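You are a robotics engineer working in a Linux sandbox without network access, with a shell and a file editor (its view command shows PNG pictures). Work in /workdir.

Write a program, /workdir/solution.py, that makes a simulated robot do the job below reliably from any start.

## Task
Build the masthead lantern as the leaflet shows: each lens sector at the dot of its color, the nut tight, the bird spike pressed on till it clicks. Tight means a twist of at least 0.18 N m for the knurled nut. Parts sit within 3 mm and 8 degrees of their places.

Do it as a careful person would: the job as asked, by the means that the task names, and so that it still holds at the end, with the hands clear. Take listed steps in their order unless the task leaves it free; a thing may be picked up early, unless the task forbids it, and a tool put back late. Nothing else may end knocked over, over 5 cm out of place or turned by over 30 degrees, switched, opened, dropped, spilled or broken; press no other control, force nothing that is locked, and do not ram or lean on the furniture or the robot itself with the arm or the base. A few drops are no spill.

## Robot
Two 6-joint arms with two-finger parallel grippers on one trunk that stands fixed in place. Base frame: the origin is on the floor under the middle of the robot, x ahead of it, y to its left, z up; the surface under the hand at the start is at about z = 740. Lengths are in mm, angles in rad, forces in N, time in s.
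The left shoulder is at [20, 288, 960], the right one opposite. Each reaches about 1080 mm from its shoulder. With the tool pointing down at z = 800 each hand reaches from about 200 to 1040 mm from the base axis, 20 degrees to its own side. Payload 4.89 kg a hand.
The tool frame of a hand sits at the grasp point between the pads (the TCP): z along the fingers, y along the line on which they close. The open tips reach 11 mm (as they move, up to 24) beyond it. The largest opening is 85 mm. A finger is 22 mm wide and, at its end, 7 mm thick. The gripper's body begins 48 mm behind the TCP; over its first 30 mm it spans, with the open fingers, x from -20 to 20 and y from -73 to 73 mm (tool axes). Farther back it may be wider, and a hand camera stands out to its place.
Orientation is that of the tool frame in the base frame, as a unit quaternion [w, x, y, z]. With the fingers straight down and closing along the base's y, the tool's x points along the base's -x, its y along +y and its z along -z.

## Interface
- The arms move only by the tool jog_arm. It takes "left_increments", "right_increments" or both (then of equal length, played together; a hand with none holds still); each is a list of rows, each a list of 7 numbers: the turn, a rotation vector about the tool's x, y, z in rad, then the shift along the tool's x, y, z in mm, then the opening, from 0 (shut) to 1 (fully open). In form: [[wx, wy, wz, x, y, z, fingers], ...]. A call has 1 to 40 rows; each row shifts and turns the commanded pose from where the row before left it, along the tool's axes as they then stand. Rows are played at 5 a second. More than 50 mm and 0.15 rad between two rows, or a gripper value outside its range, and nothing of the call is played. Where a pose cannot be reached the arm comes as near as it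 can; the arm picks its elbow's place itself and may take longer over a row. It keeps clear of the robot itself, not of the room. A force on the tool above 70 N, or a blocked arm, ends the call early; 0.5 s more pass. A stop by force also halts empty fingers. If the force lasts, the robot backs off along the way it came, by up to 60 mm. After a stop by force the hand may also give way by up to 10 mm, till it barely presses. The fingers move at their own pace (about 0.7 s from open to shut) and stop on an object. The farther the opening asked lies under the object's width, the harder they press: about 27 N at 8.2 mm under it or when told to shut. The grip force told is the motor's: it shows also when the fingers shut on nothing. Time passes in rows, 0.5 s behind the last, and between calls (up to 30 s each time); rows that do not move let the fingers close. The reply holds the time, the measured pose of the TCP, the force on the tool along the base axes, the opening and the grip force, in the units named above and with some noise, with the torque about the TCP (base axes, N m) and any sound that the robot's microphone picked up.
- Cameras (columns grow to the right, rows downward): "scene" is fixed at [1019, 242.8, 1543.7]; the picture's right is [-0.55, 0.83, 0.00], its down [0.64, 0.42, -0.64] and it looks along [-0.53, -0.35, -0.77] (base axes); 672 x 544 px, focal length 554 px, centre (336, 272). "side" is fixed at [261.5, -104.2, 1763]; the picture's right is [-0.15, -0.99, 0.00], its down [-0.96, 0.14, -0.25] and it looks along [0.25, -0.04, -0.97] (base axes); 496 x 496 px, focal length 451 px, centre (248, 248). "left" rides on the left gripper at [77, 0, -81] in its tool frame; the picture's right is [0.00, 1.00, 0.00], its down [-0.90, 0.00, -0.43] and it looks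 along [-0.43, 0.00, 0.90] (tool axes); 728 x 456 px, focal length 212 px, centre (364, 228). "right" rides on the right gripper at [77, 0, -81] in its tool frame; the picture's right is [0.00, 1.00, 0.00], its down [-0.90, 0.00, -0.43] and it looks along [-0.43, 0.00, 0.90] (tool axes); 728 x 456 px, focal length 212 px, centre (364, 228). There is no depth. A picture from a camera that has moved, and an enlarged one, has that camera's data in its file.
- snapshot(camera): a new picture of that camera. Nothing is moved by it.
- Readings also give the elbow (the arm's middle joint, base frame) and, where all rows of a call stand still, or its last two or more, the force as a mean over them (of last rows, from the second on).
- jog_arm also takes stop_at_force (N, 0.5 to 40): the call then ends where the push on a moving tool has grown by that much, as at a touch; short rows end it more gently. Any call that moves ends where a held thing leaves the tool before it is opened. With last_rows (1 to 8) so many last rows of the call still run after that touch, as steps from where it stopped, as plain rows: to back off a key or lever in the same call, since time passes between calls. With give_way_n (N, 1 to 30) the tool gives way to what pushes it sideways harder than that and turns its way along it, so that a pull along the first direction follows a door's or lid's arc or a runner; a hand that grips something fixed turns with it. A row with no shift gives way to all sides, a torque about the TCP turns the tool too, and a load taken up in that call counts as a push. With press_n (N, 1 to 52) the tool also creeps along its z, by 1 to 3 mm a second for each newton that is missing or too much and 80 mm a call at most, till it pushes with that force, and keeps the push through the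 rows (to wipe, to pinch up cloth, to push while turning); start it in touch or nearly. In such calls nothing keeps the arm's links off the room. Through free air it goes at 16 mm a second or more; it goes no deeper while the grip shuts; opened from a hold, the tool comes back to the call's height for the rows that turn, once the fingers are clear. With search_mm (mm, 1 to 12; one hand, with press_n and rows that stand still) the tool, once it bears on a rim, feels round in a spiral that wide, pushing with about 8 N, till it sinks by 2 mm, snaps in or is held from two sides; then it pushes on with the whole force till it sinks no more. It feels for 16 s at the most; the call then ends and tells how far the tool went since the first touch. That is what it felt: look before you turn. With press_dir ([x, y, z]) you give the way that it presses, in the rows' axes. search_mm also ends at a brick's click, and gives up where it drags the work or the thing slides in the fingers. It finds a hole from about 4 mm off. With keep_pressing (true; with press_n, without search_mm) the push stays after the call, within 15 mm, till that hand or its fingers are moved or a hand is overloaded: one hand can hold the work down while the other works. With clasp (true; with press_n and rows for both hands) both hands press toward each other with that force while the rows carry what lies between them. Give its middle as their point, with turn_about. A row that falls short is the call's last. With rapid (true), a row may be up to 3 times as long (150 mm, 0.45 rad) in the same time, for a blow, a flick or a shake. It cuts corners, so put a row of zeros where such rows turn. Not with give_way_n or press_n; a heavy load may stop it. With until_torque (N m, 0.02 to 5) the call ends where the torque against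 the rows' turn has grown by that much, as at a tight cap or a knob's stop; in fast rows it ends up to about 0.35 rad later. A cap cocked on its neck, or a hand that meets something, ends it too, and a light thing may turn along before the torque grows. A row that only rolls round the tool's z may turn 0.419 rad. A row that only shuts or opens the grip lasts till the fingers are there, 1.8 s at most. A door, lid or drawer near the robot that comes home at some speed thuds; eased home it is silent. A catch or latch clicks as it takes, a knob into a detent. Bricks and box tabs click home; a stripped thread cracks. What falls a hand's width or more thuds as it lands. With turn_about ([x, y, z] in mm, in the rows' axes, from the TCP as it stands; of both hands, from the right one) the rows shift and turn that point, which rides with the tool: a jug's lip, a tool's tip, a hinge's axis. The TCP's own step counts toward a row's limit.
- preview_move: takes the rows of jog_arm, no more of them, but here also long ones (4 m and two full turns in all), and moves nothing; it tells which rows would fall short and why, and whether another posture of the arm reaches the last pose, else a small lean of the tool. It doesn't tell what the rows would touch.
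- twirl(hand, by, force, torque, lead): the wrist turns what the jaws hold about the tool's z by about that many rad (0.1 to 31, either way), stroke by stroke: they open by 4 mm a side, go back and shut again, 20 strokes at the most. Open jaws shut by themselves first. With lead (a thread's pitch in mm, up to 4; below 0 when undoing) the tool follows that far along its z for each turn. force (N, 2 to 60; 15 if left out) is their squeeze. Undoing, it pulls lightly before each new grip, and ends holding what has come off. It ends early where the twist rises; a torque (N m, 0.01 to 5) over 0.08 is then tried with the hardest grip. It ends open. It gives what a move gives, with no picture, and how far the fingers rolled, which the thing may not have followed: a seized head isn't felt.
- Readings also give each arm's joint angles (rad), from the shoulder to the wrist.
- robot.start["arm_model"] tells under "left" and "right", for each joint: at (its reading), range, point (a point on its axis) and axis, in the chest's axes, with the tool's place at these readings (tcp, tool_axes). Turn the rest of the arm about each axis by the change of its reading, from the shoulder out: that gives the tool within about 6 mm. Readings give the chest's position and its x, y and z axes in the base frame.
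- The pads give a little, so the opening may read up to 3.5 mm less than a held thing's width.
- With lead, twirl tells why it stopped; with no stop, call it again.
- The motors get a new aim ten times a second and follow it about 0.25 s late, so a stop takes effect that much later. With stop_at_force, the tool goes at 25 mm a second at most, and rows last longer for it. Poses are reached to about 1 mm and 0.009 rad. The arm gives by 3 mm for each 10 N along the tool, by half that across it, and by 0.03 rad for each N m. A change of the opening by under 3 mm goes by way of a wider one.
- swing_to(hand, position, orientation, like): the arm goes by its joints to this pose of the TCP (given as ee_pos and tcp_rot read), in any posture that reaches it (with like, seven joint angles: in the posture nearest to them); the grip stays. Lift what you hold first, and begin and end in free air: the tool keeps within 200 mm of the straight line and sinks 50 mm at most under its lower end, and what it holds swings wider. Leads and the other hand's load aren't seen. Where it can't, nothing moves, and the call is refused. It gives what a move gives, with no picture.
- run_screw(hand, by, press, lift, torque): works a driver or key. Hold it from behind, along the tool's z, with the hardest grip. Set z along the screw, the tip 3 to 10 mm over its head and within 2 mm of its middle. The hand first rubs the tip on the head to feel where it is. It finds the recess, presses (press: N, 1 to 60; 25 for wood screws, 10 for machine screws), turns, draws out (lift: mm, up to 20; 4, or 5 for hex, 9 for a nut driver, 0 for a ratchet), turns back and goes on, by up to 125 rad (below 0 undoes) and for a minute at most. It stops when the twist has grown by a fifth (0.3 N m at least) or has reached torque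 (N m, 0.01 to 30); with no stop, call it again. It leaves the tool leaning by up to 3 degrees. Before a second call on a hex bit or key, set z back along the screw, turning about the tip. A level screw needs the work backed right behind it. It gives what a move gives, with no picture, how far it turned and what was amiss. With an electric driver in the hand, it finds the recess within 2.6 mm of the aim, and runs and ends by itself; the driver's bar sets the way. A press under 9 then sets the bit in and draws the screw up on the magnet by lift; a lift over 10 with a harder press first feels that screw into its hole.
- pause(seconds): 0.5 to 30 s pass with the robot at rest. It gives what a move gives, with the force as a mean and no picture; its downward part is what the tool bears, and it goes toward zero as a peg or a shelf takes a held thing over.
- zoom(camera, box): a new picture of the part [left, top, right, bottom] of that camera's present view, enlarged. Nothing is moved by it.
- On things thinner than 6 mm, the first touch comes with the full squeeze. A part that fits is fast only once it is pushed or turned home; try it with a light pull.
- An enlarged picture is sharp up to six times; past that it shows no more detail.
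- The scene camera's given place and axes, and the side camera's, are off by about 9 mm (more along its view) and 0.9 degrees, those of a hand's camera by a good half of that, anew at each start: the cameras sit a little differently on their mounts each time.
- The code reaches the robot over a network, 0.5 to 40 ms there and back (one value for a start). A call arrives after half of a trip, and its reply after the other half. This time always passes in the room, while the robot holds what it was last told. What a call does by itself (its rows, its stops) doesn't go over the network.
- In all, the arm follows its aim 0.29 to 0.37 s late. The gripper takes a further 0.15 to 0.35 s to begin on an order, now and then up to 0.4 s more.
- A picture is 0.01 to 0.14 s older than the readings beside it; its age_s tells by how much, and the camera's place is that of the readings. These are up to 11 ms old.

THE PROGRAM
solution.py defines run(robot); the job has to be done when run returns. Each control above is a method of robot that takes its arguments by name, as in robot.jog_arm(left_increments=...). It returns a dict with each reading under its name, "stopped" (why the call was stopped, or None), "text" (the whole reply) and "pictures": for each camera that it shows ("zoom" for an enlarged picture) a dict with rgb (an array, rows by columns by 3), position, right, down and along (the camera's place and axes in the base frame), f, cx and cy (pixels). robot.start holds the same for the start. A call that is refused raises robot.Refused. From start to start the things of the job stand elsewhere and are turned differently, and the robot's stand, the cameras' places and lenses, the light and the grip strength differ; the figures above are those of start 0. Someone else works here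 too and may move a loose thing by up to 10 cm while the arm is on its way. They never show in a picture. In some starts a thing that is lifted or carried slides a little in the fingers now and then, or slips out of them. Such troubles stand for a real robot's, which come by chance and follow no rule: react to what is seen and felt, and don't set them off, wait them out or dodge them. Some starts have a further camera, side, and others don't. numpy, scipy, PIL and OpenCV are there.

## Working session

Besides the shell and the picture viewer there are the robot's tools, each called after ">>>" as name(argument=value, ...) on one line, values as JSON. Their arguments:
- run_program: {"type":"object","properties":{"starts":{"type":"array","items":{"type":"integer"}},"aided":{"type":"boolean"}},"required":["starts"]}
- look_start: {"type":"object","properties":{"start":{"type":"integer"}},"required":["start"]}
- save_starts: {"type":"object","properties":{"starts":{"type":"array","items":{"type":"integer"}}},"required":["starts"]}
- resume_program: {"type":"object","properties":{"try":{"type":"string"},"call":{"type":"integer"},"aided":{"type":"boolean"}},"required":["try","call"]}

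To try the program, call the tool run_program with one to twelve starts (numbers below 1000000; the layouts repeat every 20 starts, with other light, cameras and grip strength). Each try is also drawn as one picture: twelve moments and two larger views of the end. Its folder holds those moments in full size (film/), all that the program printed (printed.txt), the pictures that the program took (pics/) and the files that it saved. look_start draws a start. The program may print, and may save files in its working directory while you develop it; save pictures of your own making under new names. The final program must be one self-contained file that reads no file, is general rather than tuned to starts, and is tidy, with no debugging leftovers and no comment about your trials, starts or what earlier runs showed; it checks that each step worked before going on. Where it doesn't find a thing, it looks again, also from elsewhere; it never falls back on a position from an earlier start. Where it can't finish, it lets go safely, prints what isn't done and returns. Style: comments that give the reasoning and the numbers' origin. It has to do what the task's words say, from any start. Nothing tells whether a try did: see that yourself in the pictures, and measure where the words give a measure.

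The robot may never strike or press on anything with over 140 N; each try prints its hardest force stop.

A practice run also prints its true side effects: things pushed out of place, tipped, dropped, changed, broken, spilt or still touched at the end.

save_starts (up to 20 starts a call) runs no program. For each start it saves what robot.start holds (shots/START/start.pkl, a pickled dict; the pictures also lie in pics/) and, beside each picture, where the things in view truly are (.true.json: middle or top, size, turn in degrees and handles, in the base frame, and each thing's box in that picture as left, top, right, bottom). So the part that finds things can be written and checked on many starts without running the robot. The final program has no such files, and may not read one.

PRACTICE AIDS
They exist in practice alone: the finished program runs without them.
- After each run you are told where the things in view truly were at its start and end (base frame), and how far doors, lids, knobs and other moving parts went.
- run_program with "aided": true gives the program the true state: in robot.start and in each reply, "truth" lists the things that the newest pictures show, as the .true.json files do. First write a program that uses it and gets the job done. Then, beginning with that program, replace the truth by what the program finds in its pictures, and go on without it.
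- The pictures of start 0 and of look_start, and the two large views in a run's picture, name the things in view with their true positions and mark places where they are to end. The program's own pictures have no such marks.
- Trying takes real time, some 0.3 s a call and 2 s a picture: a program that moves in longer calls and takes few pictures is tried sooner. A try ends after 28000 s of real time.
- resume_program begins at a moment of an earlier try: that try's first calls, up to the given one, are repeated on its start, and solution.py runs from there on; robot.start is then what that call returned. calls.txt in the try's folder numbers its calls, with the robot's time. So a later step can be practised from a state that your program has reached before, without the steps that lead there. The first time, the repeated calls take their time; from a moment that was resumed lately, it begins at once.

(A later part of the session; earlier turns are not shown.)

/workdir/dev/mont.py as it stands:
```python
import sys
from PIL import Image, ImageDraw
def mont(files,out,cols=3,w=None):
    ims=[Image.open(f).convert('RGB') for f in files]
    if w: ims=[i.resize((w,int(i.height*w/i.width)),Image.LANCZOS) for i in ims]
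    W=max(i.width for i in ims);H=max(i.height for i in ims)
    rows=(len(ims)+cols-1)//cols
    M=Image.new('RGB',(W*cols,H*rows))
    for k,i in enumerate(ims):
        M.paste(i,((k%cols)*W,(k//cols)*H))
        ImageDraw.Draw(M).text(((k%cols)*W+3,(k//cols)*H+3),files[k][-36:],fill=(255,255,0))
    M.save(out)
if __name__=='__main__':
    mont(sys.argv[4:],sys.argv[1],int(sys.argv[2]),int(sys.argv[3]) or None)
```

>>> run_program(starts=[9], aided=true)

```text
start 9: the program ran to its end; ended at 1 s after 4 calls; force stops 0; side effects: none; picture: runs/002_start9/film.png
truly, at the start (base frame, mm): lantern base middle [538.0, -13.0, 807.0], turned -105.0 degrees; red lens sector middle [405.0, 169.0, 762.0], turned 107.0 degrees; green lens sector middle [371.0, -224.0, 762.0], turned 85.0 degrees; white lens sector middle [449.0, -248.0, 762.0], turned -139.0 degrees; driver module middle [659.0, -2.0, 751.0], turned -69.0 degrees; lamp core middle [459.0, 88.0, 751.0], turned 125.0 degrees; lamp core middle [387.0, 60.0, 751.0], turned -5.0 degrees; middle deck middle [582.0, 255.0, 749.0], turned -121.0 degrees; anchor light lens middle [458.0, -159.0, 756.0], turned -155.0 degrees; lantern hood middle [562.0, 102.0, 747.0], turned -10.0 degrees; knurled nut middle [537.0, -123.0, 746.0], turned -49.0 degrees; bird spike middle [650.0, -90.0, 766.0], turned -78.0 degrees; leaflet middle [848.0, -41.0, 873.0], turned -92.0 degrees
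truly, at the end (base frame, mm): lantern base middle [538.0, -13.0, 807.0], turned -105.0 degrees; red lens sector middle [405.0, 169.0, 762.0], turned 107.0 degrees; green lens sector middle [371.0, -224.0, 762.0], turned 85.0 degrees; white lens sector middle [449.0, -248.0, 762.0], turned -139.0 degrees; driver module middle [659.0, -2.0, 751.0], turned -69.0 degrees; lamp core middle [459.0, 88.0, 751.0], turned 125.0 degrees; lamp core middle [387.0, 60.0, 751.0], turned -5.0 degrees; middle deck middle [582.0, 255.0, 749.0], turned -121.0 degrees; anchor light lens middle [458.0, -159.0, 756.0], turned -155.0 degrees; lantern hood middle [562.0, 102.0, 747.0], turned -10.0 degrees; knurled nut middle [537.0, -123.0, 746.0], turned -49.0 degrees; bird spike middle [650.0, -90.0, 766.0], turned -78.0 degrees; leaflet middle [848.0, -41.0, 873.0], turned -92.0 degrees
0, 'tilt': 0, 'foot_top_z': [740.0, 784.0]}, {'name': 'driver module', 'centre': [659.0, -2.0, 751.0], 'size': [30.0, 30.0, 22.0], 'yaw': -69.0, 'tilt': 0, 'foot_top_z': [740.0, 762.0]}, {'name': 'lamp core', 'centre': [459.0, 88.0, 751.0], 'size': [20.0, 20.0, 22.0], 'yaw': 125.0, 'tilt': 0, 'foot_top_z': [740.0, 762.0]}, {'name': 'lamp core', 'centre': [387.0, 60.0, 751.0], 'size': [20.0, 20.0, 22.0], 'yaw': -5.0, 'tilt': 0, 'foot_top_z': [740.0, 762.0]}, {'name': 'middle deck', 'centre': [582.0, 255.0, 749.0], 'size': [58.0, 58.0, 19.0], 'yaw': -121.0, 'tilt': 0, 'foot_top_z': [740.0, 759.0]}, {'name': 'anchor light lens', 'centre': [458.0, -159.0, 756.0], 'size': [52.0, 52.0, 33.0], 'yaw': -155.0, 'tilt': 0, 'foot_top_z': [740.0, 773.0]}, {'name': 'lantern hood', 'centre': [562.0, 102.0, 747.0], 'size': [58.0, 58.0, 14.0], 'yaw': -10.0, 'tilt': 0, 'foot_top_z': [740.0, 754.0]}, {'name': 'knurled nut',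 'centre': [537.0, -123.0, 746.0], 'size': [26.0, 26.0, 11.0], 'yaw': -49.0, 'tilt': 0, 'foot_top_z': [740.0, 751.0]}, {'name': 'bird spike', 'centre': [650.0, -90.0, 766.0], 'size': [18.0, 18.0, 52.0], 'yaw': -78.0, 'tilt': 0, 'foot_top_z': [740.0, 792.0]}, {'name': 'leaflet', 'centre': [848.0, -41.0, 873.0], 'size': [420.0, 193.0, 265.0], 'yaw': -92.0, 'tilt': 0, 'foot_top_z': [740.0, 1005.0]}]
4.51 times; it has an f, cx and cy of its own (496, 496, 3) {'position': array([ 248.1,  -65.7, 1718.9]), 'right': array([-0.0339, -0.9994,  0.    ]), 'down': array([-0.9665,  0.0328, -0.2546]), 'along': array([ 0.2545, -0.0086, -0.967 ]), 'f': 2068.3, 'cx': 577.2, 'cy': 1118.3, 'age_s': 0.091}
4.51 times; it has an f, cx and cy of its own (496, 496, 3) {'position': array([ 248.1,  -65.7, 1718.9]), 'right': array([-0.0339, -0.9994,  0.    ]), 'down': array([-0.9665,  0.0328, -0.2546]), 'along': array([ 0.2545, -0.0086, -0.967 ]), 'f': 2068.3, 'cx': 148.8, 'cy': 1118.3, 'age_s': 0.088}
4.51 times; it has an f, cx and cy of its own (496, 496, 3) {'position': array([ 248.1,  -65.7, 1718.9]), 'right': array([-0.0339, -0.9994,  0.    ]), 'down': array([-0.9665,  0.0328, -0.2546]), 'along': array([ 0.2545, -0.0086, -0.967 ]), 'f': 2068.3, 'cx': 554.6, 'cy': 870.3, 'age_s': 0.069}
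4.51 times; it has an f, cx and cy of its own (496, 496, 3) {'position': array([ 248.1,  -65.7, 1718.9]), 'right': array([-0.0339, -0.9994,  0.    ]), 'down': array([-0.9665,  0.0328, -0.2546]), 'along': array([ 0.2545, -0.0086, -0.967 ]), 'f': 2068.3, 'cx': 148.8, 'cy': 870.3, 'age_s': 0.066}
```

```bash
cd /workdir; ls -R runs/002_start9 | head -40; cd runs/002_start9; python3 ../../dev/mont.py ../../v/a.png 2 900 z0.png z1.png z2.png z3.png
```

```text
runs/002_start9:
calls.txt
film
film.png
pics
printed.txt
solution.py
z0.png
z1.png
z2.png
z3.png

runs/002_start9/film:
00_0s.png
01_0s.png
02_0s.png
03_0s.png
04_0s.png
05_0s.png
06_1s.png
07_1s.png
08_1s.png
09_1s.png
10_1s.png
11_1s.png

runs/002_start9/pics:
000_left.json
000_left.png
000_right.json
000_right.png
000_scene.json
000_scene.png
000_side.json
000_side.png
001_zoom.json
001_zoom.png
002_zoom.json
002_zoom.png
003_zoom.json
```

View /workdir/v/a.png

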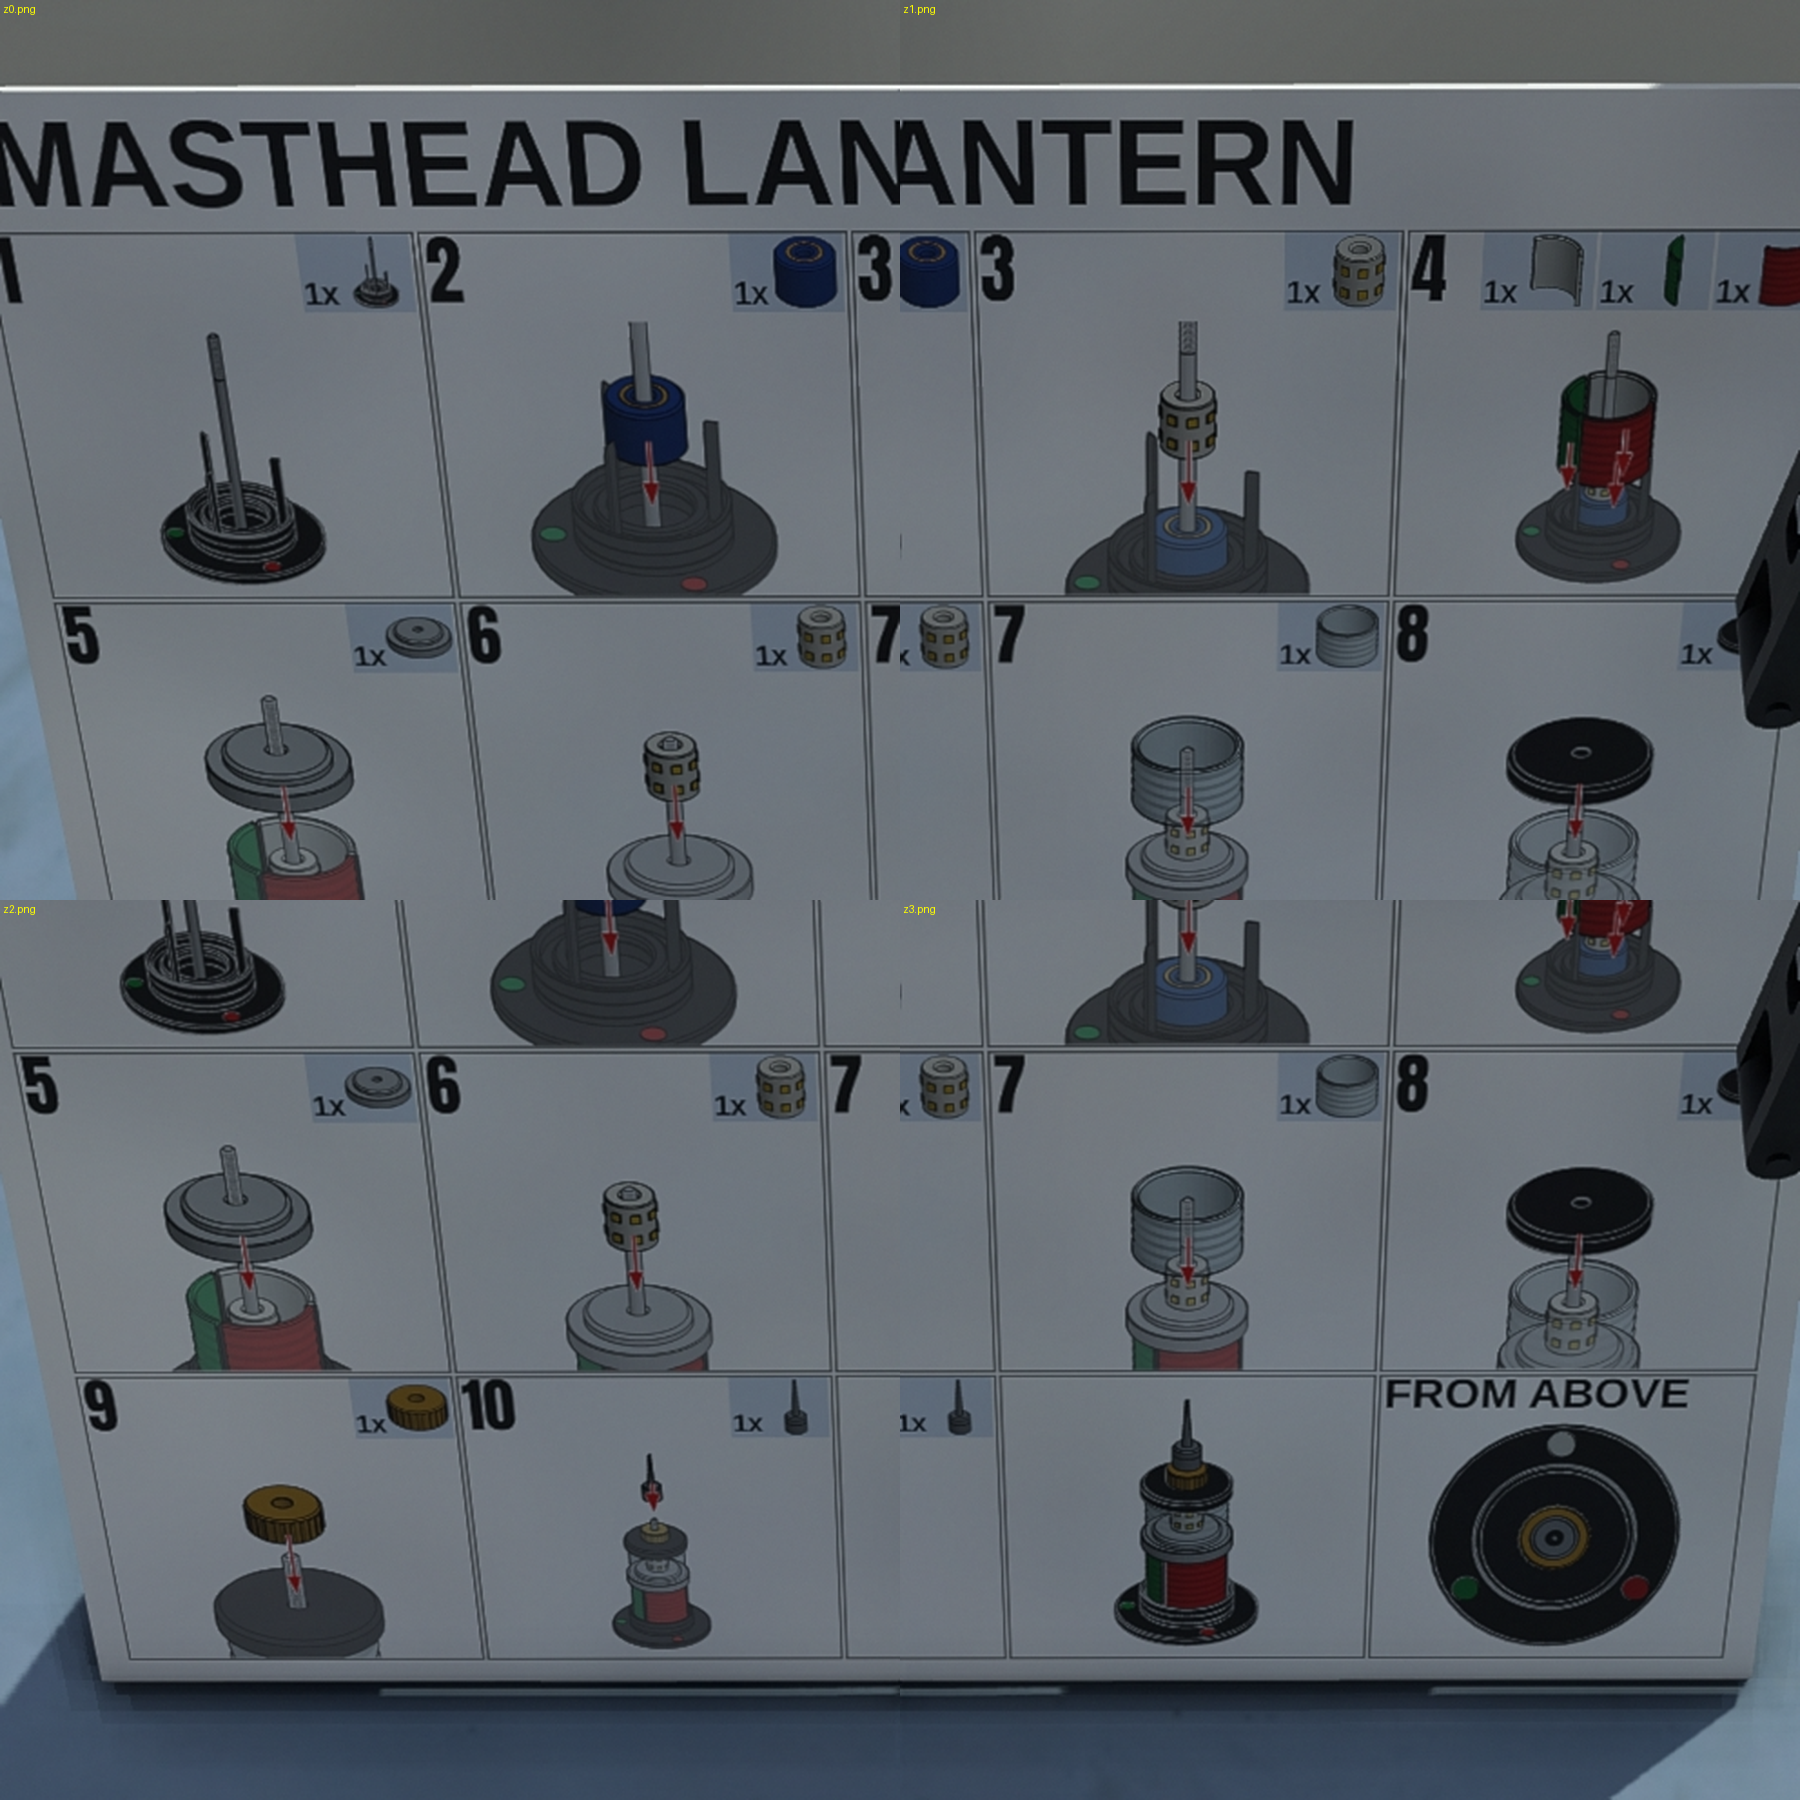

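```bash
cd /workdir; cat > dev/lib0.py <<'E'
import numpy as np, pickle
from scipy.spatial.transform import Rotation as Rot
from PIL import Image
def quat2R(q): return Rot.from_quat([q[1],q[2],q[3],q[0]]).as_matrix()
def Rz(a): return Rot.from_rotvec([0,0,a]).as_matrix()
DOWN=np.diag([-1.,1,-1])
def down(yaw,tilt=0): return Rz(yaw)@DOWN@Rot.from_rotvec([0,tilt,0]).as_matrix()
def proj(pic,P):
    d=np.asarray(P,float)-pic['position']
    z=d@pic['along']
    return np.stack([pic['cx']+pic['f']*(d@pic['right'])/z,pic['cy']+pic['f']*(d@pic['down'])/z],-1)
class Arm:
    def __init__(s,robot,side):
        s.r=robot;s.side=side;s.take(robot.start);s.grip=1.0
        s.cp=s.p.copy();s.cR=s.R.copy()
    def take(s,r):
        s.last=r
        if s.side+'_ee_pos' in r:
            s.p=np.array(r[s.side+'_ee_pos'],float);s.R=quat2R(r[s.side+'_tcp_rot'])
            s.F=np.array(r[s.side+'_force']);s.w=r[s.side+'_width'];s.T=np.array(r[s.side+'_torque'])
        return r
    def rows(s,p,R,step=40,astep=.14,n=None):
        p=np.asarray(p,float)
        rv=Rot.from_matrix(s.cR.T@R).as_rotvec()
        n=n or max(1,int(np.ceil(max(np.linalg.norm(p-s.cp)/step,np.linalg.norm(rv)/astep))))
        out=[];Rc=s.cR;d=(p-s.cp)/n
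        for i in range(n):
            out.append([*(rv/n),*(Rc.T@d),s.grip]);Rc=Rc@Rot.from_rotvec(rv/n).as_matrix()
        s.cp=p.copy();s.cR=R.copy()
        return [[float(x) for x in r] for r in out]
    def jog(s,rows,**k):
        for i in range(0,len(rows),40):
            r=s.take(s.r.jog_arm(**{s.side+'_increments':rows[i:i+40]},**k))
        return r
    def still(s,n=1): return [[0,0,0,0,0,0,s.grip]]*n
    def go(s,p,R=None,step=40,hold=0,**k):
        r=s.jog(s.rows(p,s.cR if R is None else R,step)+s.still(hold),**k)
        return r
    def err(s): return np.round(s.p-s.cp,2),np.round(Rot.from_matrix(s.R@s.cR.T).as_rotvec(),4)
    def sync(s): s.cp=s.p.copy();s.cR=s.R.copy()
    def snap(s): 
        r=s.take(s.r.snapshot(camera=s.side));s.pic=r['pictures'][s.side];return s.pic
    def cam(s):
        ax=np.array([[0,1,0],[-.903,0,-.4297],[-.4297,0,.903]])
        return dict(position=s.p+s.R@[77.2,0,-81.4],right=s.R@ax[0],down=s.R@ax[1],along=s.R@ax[2],f=212,cx=364,cy=228)
    def zoom(s,P,z=4):
        u=proj(s.cam(),P);w,h=364/z,228/z
        u=np.clip(u,[w,h],[728-w,456-h])
        r=s.take(s.r.zoom(camera=s.side,box=[float(u[0]-w),float(u[1]-h),float(u[0]+w),float(u[1]+h)]))
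        return r['pictures']['zoom']
def save(pic,name,**k):
    Image.fromarray(pic['rgb']).save(name+'.png');pickle.dump(dict(pic,**k),open(name+'.pkl','wb'))
E
cat > solution.py <<'E'
import sys; sys.path.insert(0,'/workdir/dev')
from lib0 import *
def run(robot):
    T=robot.start['truth']
    A=Arm(robot,'right');L=Arm(robot,'left')
    r=L.go([450,500,1050]); print(r['text'],list(r['pictures']),[k for k in r])
    for k,t in enumerate(T):
        if t['name']=='leaflet':continue
        c=np.array(t['centre'])
        A.go([A.cp[0],A.cp[1],930])
        A.go([c[0],c[1],930],down(0))
        z=900 if 'base' in t['name'] else t['foot_top_z'][1]+20
        A.go([c[0],c[1],z]); e=A.err()
        p=A.zoom(c,2.5 if 'base' in t['name'] else 4);print(t['name'],e,A.err(),p['rgb'].shape,p['f'],p['cx'],p['cy'],p['position'],list(A.last)[:5])
        save(p,f'p{k:02d}',truth=t)
E
```

```text
(no output)
```

>>> run_program(starts=[9], aided=true)

```text
start 9: the program ran to its end; ended at 65 s after 49 calls; force stops 0; side effects: none; picture: runs/003_start9/film.png
truly, at the start (base frame, mm): lantern base middle [538.0, -13.0, 807.0], turned -105.0 degrees; red lens sector middle [405.0, 169.0, 762.0], turned 107.0 degrees; green lens sector middle [371.0, -224.0, 762.0], turned 85.0 degrees; white lens sector middle [449.0, -248.0, 762.0], turned -139.0 degrees; driver module middle [659.0, -2.0, 751.0], turned -69.0 degrees; lamp core middle [459.0, 88.0, 751.0], turned 125.0 degrees; lamp core middle [387.0, 60.0, 751.0], turned -5.0 degrees; middle deck middle [582.0, 255.0, 749.0], turned -121.0 degrees; anchor light lens middle [458.0, -159.0, 756.0], turned -155.0 degrees; lantern hood middle [562.0, 102.0, 747.0], turned -10.0 degrees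; knurled nut middle [537.0, -123.0, 746.0], turned -49.0 degrees; bird spike middle [650.0, -90.0, 766.0], turned -78.0 degrees; leaflet middle [848.0, -41.0, 873.0], turned -92.0 degrees
truly, at the end (base frame, mm): lantern base middle [538.0, -13.0, 807.0], turned -105.0 degrees; red lens sector middle [405.0, 169.0, 762.0], turned 107.0 degrees; green lens sector middle [371.0, -224.0, 762.0], turned 85.0 degrees; white lens sector middle [449.0, -248.0, 762.0], turned -139.0 degrees; driver module middle [659.0, -2.0, 751.0], turned -69.0 degrees; lamp core middle [459.0, 88.0, 751.0], turned 125.0 degrees; lamp core middle [387.0, 60.0, 751.0], turned -5.0 degrees; middle deck middle [582.0, 255.0, 749.0], turned -121.0 degrees; anchor light lens middle [458.0, -159.0, 756.0], turned -155.0 degrees; lantern hood middle [562.0, 102.0, 747.0], turned -10.0 degrees; knurled nut middle [537.0, -123.0, 746.0], turned -49.0 degrees; bird spike middle [650.0, -90.0, 766.0], turned -78.0 degrees; leaflet middle [848.0, -41.0, 873.0], turned -92.0 degrees
2.4 [ 293.7 -226.1  884.6] ['stopped', 'text', '4.00 times; it has an f, cx and cy of its own', 'truth', 'pictures']
white lens sector (array([ 0. ,  1.6, -1.1]), array([0.   , 0.002, 0.   ])) (array([ 0. ,  1.6, -1.1]), array([0.   , 0.002, 0.   ])) (456, 728, 3) 848.0 373.6 126.4 [ 372.5 -246.   884.7] ['stopped', 'text', '4.00 times; it has an f, cx and cy of its own', 'truth', 'pictures']
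driver module (array([-1.3, -1.9,  0.9]), array([0., 0., 0.])) (array([-1.3, -1.9,  0.9]), array([0., 0., 0.])) (456, 728, 3) 848.0 352.0 89.6 [580.7  -3.8 864.3] ['stopped', 'text', '4.00 times; it has an f, cx and cy of its own', 'truth', 'pictures']
lamp core (array([-1.6, -0.9,  0.4]), array([-0.002,  0.   ,  0.   ])) (array([-1.6, -0.9,  0.4]), array([-0.002,  0.   ,  0.   ])) (456, 728, 3) 848.0 358.0 86.4 [380.8  87.3 863.9] ['stopped', 'text', '4.00 times; it has an f, cx and cy of its own', 'truth', 'pictures']
lamp core (array([-0.6, -2.1,  1.2]), array([-0.002,  0.002,  0.   ])) (array([-0.6, -2.1,  1.2]), array([-0.002,  0.002,  0.   ])) (456, 728, 3) 848.0 350.4 94.0 [309.7  58.3 865. ] ['stopped', 'text', '4.00 times; it has an f, cx and cy of its own', 'truth', 'pictures']
middle deck (array([-0.4,  2. , -2.4]), array([0., 0., 0.])) (array([-0.4,  2. , -2.4]), array([0., 0., 0.])) (456, 728, 3) 848.0 376.8 78.4 [504.8 257.2 858.1] ['stopped', 'text', '4.00 times; it has an f, cx and cy of its own', 'truth', 'pictures']
anchor light lens (array([ 0. , -1.6,  1.1]), array([0.   , 0.002, 0.   ])) (array([ 0. , -1.6,  1.1]), array([0.   , 0.002, 0.   ])) (456, 728, 3) 848.0 354.4 117.2 [ 381.7 -160.4  875.5] ['stopped', 'text', '4.00 times; it has an f, cx and cy of its own', 'truth', 'pictures']
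lantern hood (array([ 0.8, -1.3, -0.4]), array([0., 0., 0.])) (array([ 0.8, -1.3, -0.4]), array([0., 0., 0.])) (456, 728, 3) 848.0 355.6 81.2 [486.1 100.8 855.3] ['stopped', 'text', '4.00 times; it has an f, cx and cy of its own', 'truth', 'pictures']
knurled nut (array([-2.4, -1.5, -1.8]), array([0.   , 0.002, 0.   ])) (array([-2.4, -1.5, -1.8]), array([0.   , 0.002, 0.   ])) (456, 728, 3) 848.0 354.0 50.4 [ 458.2 -124.3  850.8] ['stopped', 'text', '4.00 times; it has an f, cx and cy of its own', 'truth', 'pictures']
bird spike (array([ 0.8, -1.2,  1.1]), array([0., 0., 0.])) (array([ 0.8, -1.2,  1.1]), array([0., 0., 0.])) (456, 728, 3) 848.0 357.2 149.6 [574.1 -90.9 894.4] ['stopped', 'text', '4.00 times; it has an f, cx and cy of its own', 'truth', 'pictures']
```

```bash
cd /workdir/runs/003_start9; head -24 printed.txt; python3 ../../dev/mont.py ../../v/a.png 3 660 p*.png; cat calls.txt | head -8; ls pics | head -30
```

```text
t: 2.6
left_ee_pos: [449.4, 497.8, 1049.6]
left_tcp_rot: [0.001, 0.0, 1.0, -0.002]
left_force: [-0.4, -0.6, 0.3]
left_torque: [0.04, -0.03, 0.03]
left_width: 85.3
left_finger_force: 0.1
left_joint angles: [-0.543, -0.264, 0.0, 2.037, 1.773, 1.567, -0.545]
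left_elbow: [-30.6, 356.9, 1369.6]
right_ee_pos: [675.6, -261.1, 1068.4]
right_tcp_rot: [0.0, 0.0, 1.0, 0.0]
right_force: [0.1, -0.2, 0.5]
right_torque: [0.02, 0.0, 0.01]
right_width: 85.0
right_finger_force: 0.1
right_joint angles: [0.04, 0.319, 0.0, 1.389, 1.707, 1.571, 0.04]
right_elbow: [194.0, -406.9, 1364.0]
left joints allow a turn about the tool's z of: [2.443, -3.491]
chest position: [0.1, 0.1, 960.1]
chest axes: [[1.0, 0.0001, 0.0], [-0.0001, 1.0, -0.0001], [0.0, 0.0001, 1.0]] [] ['stopped', 'text', 't', 'left_ee_pos', 'left_tcp_rot', 'left_force', 'left_torque', 'left_width', 'left_finger_force', 'left_joint angles', 'left_elbow', 'right_ee_pos', 'right_tcp_rot', 'right_force', 'right_torque', 'right_width', 'right_finger_force', 'right_joint angles', 'right_elbow', "left joints allow a turn about the tool's z of", 'chest position', 'chest axes', 'truth', 'pictures']
lantern base (array([-0.2, -1.5,  0.5]), array([0., 0., 0.])) (array([-0.2, -1.5,  0.5]), array([0., 0., 0.])) (456, 728, 3) 530.0 359.8 242.5 [461.2 -14.2 982.2] ['stopped', 'text', '2.50 times; it has an f, cx and cy of its own', 'truth', 'pictures']
red lens sector (array([-1.3, -0.3, -1. ]), array([0., 0., 0.])) (array([-1.3, -0.3, -1. ]), array([0., 0., 0.])) (456, 728, 3) 848.0 362.4 120.4 [327.1 168.9 884.6] ['stopped', 'text', '4.00 times; it has an f, cx and cy of its own', 'truth', 'pictures']
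green lens sector (array([-0.7, -2. , -1.2]), array([0.   , 0.002, 0.   ])) (array([-0.7, -2. , -1.2]), array([0.   , 0.002, 0.   ])) (456, 728, 3) 848.0 352.4 122.4 [ 293.7 -226.1  884.6] ['stopped', 'text', '4.00 times; it has an f, cx and cy of its own', 'truth', 'pictures']
white lens sector (array([ 0. ,  1.6, -1.1]), array([0.   , 0.002, 0.   ])) (array([ 0. ,  1.6, -1.1]), array([0.   , 0.002, 0.   ])) (456, 728, 3) 848.0 373.6 126.4 [ 372.5 -246.   884.7] ['stopped', 'text', '4.00 times; it has an f, cx and cy of its own', 'truth', 'pictures']
1 2.6 s jog_arm
2 4.1 s jog_arm
3 6.4 s jog_arm
4 7.3 s jog_arm
5 7.3 s zoom
6 8.4 s jog_arm
7 10.3 s jog_arm
8 11.8 s jog_arm
000_left.json
000_left.png
000_right.json
000_right.png
000_scene.json
000_scene.png
000_side.json
000_side.png
006_zoom.json
006_zoom.png
011_zoom.json
011_zoom.png
016_zoom.json
016_zoom.png
020_zoom.json
020_zoom.png
025_zoom.json
025_zoom.png
030_zoom.json
030_zoom.png
035_zoom.json
035_zoom.png
040_zoom.json
040_zoom.png
045_zoom.json
045_zoom.png
050_zoom.json
050_zoom.png
055_zoom.json
055_zoom.png
```

View /workdir/v/a.png

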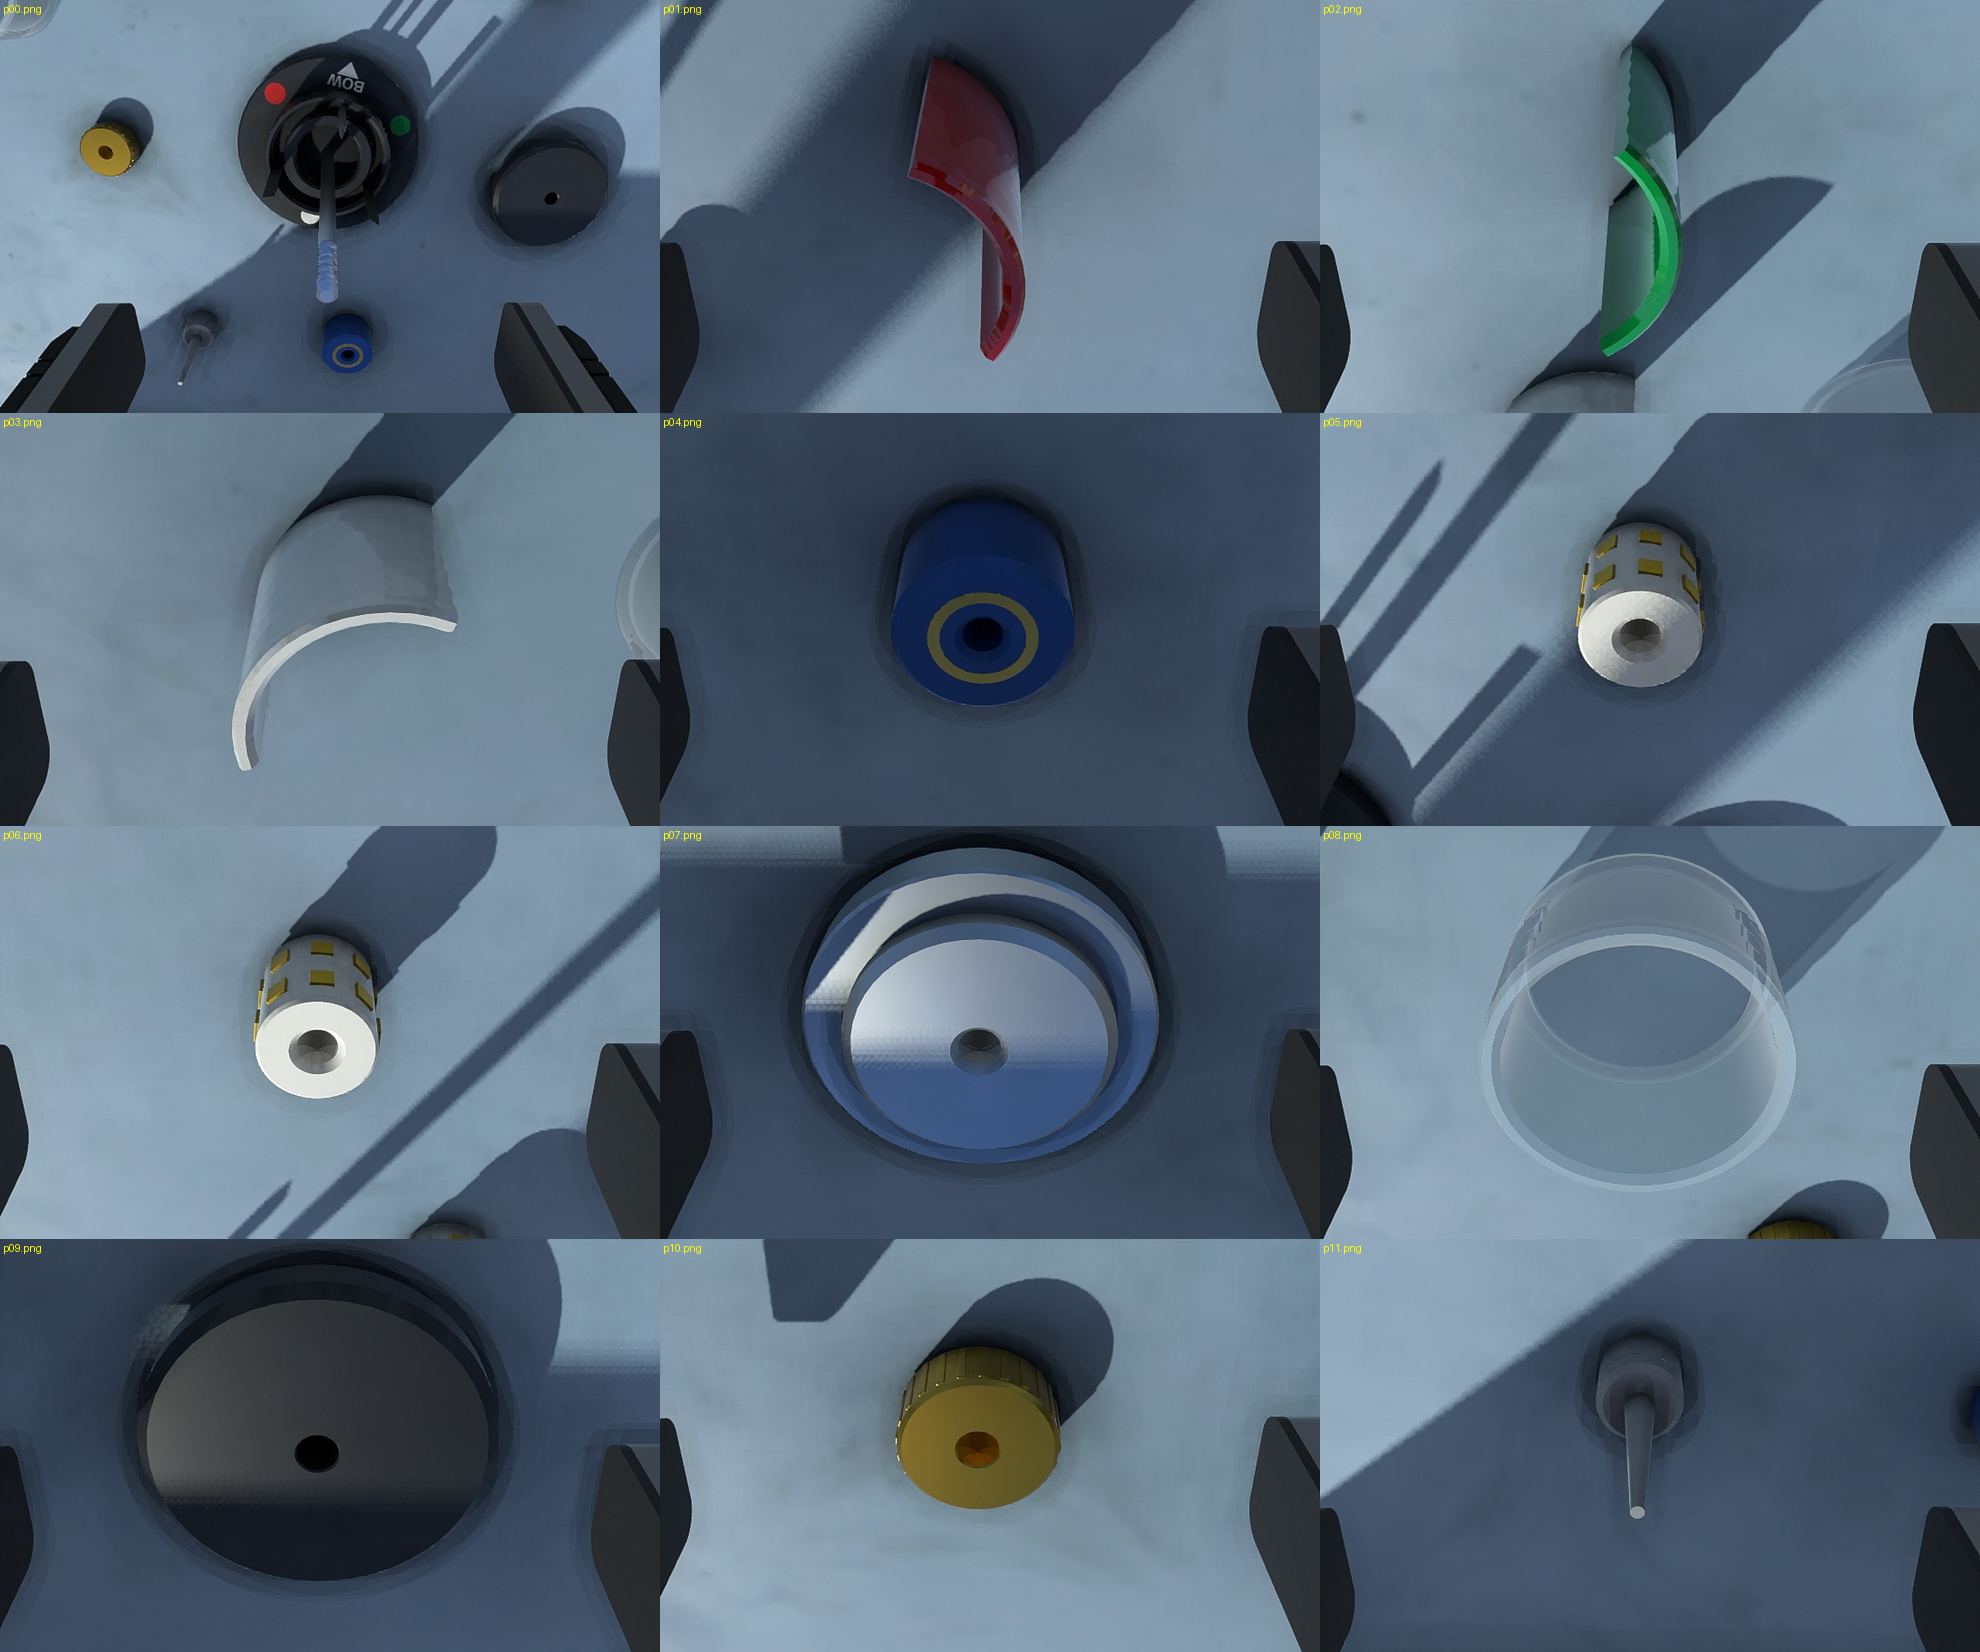

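```bash
cd /workdir; cat > solution.py <<'E'
import sys; sys.path.insert(0,'/workdir/dev')
from lib0 import *
def run(robot):
    T=robot.start['truth']
    A=Arm(robot,'right');L=Arm(robot,'left')
    r=L.go([450,500,1050])
    b=np.array(T[0]['centre']);b[2]=740
    A.go([b[0],b[1],950])
    k=0
    # camera straight above the rod, and around it
    for yaw,off,z in [(0,77,895),(0,77,960),(1.57,40,895),(-1.57,40,895),(0,-10,895),(1.57,-10,895),(-1.57,-10,895)]:
        R=down(yaw)
        A.go(b+[0,0,z-740]-R@[off,0,0],R,hold=3)
        p=A.zoom(b+[0,0,25],4 if off>30 else 3.5);save(p,f'p{k:02d}',p=A.p,R=A.R);k+=1
        print(A.err())
    A.go([b[0]-100,b[1],950],down(0))
    for tilt,pos in [(-.7,[-90,0,90]),(-.7,[-90,-50,90])]:
        A.go(b+pos,down(0,tilt),hold=3);print(A.err(),A.cam()['position'])
        p=A.zoom(b+[0,0,50],2.5);save(p,f'p{k:02d}',p=A.p,R=A.R);k+=1
        p=A.zoom(b+[0,0,30],4);save(p,f'p{k:02d}',p=A.p,R=A.R);k+=1
E
```

```text
(no output)
```

>>> run_program(starts=[0], aided=true)

```text
start 0: the program ran to its end; ended at 41 s after 23 calls; force stops 0; side effects: none; picture: runs/004_start0/film.png
truly, at the start (base frame, mm): lantern base middle [440.0, -131.0, 807.0], turned -121.0 degrees; red lens sector middle [575.0, -56.0, 762.0], turned 0.0 degrees; green lens sector middle [428.0, -286.0, 762.0], turned -151.0 degrees; white lens sector middle [579.0, -371.0, 762.0], turned -25.0 degrees; driver module middle [708.0, 95.0, 751.0], turned 16.0 degrees; lamp core middle [453.0, 218.0, 751.0], turned 71.0 degrees; lamp core middle [442.0, -4.0, 751.0], turned -146.0 degrees; middle deck middle [533.0, 281.0, 749.0], turned -105.0 degrees; anchor light lens middle [656.0, -245.0, 756.0], turned 105.0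 degrees; lantern hood middle [659.0, -43.0, 747.0], turned 102.0 degrees; knurled nut middle [598.0, -131.0, 746.0], turned -155.0 degrees; bird spike middle [540.0, -258.0, 766.0], turned 109.0 degrees
truly, at the end (base frame, mm): lantern base middle [440.0, -131.0, 807.0], turned -121.0 degrees; red lens sector middle [575.0, -56.0, 762.0], turned 0.0 degrees; green lens sector middle [428.0, -286.0, 762.0], turned -151.0 degrees; white lens sector middle [579.0, -371.0, 762.0], turned -25.0 degrees; driver module middle [708.0, 95.0, 751.0], turned 16.0 degrees; lamp core middle [453.0, 218.0, 751.0], turned 71.0 degrees; lamp core middle [442.0, -4.0, 751.0], turned -146.0 degrees; middle deck middle [533.0, 281.0, 749.0], turned -105.0 degrees; anchor light lens middle [656.0, -245.0, 756.0], turned 105.0 degrees; lantern hood middle [659.0, -43.0, 747.0], turned 102.0 degrees; knurled nut middle [598.0, -131.0, 746.0], turned -155.0 degrees; bird spike middle [540.0, -258.0, 766.0], turned 109.0 degrees
(array([ 0.3, -0.5,  0.6]), array([0., 0., 0.]))
(array([-1.1,  0.2,  0.2]), array([0., 0., 0.]))
(array([ 1.07, -0.3 ,  0.9 ]), array([-0.0014, -0.0014, -0.0049]))
(array([ 0.37, -0.2 , -0.2 ]), array([ 0.0028,  0.    , -0.0008]))
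(array([0.5, 0.1, 0.5]), array([-0.002,  0.   ,  0.   ]))
(array([ 0.31, -0.2 , -0.1 ]), array([0.0014, 0.0014, 0.0022]))
(array([0.91, 0.9 , 0.2 ]), array([-0.0014, -0.0042,  0.0049]))
(array([0.4, 0.1, 0.5]), array([-0.0014, -0.0023,  0.0038])) [ 238.88678431 -131.30194508  842.76544601]
(array([ 0.5, -0.5, -1.2]), array([-0.0014, -0.0023,  0.0038])) [ 238.98678431 -181.90194508  841.06544601]
```

```bash
cd /workdir/runs/004_start0; python3 - <<'E'
from PIL import Image
import numpy as np,glob
for f in sorted(glob.glob('p*.png')):
    a=np.array(Image.open(f))/255.
    Image.fromarray((a**0.55*255).astype('u1')).save('g'+f)
E
python3 ../../dev/mont.py ../../v/a.png 3 660 gp0[0-7].png gp08.png gp09.png gp10.png
```

```text
(no output)
```

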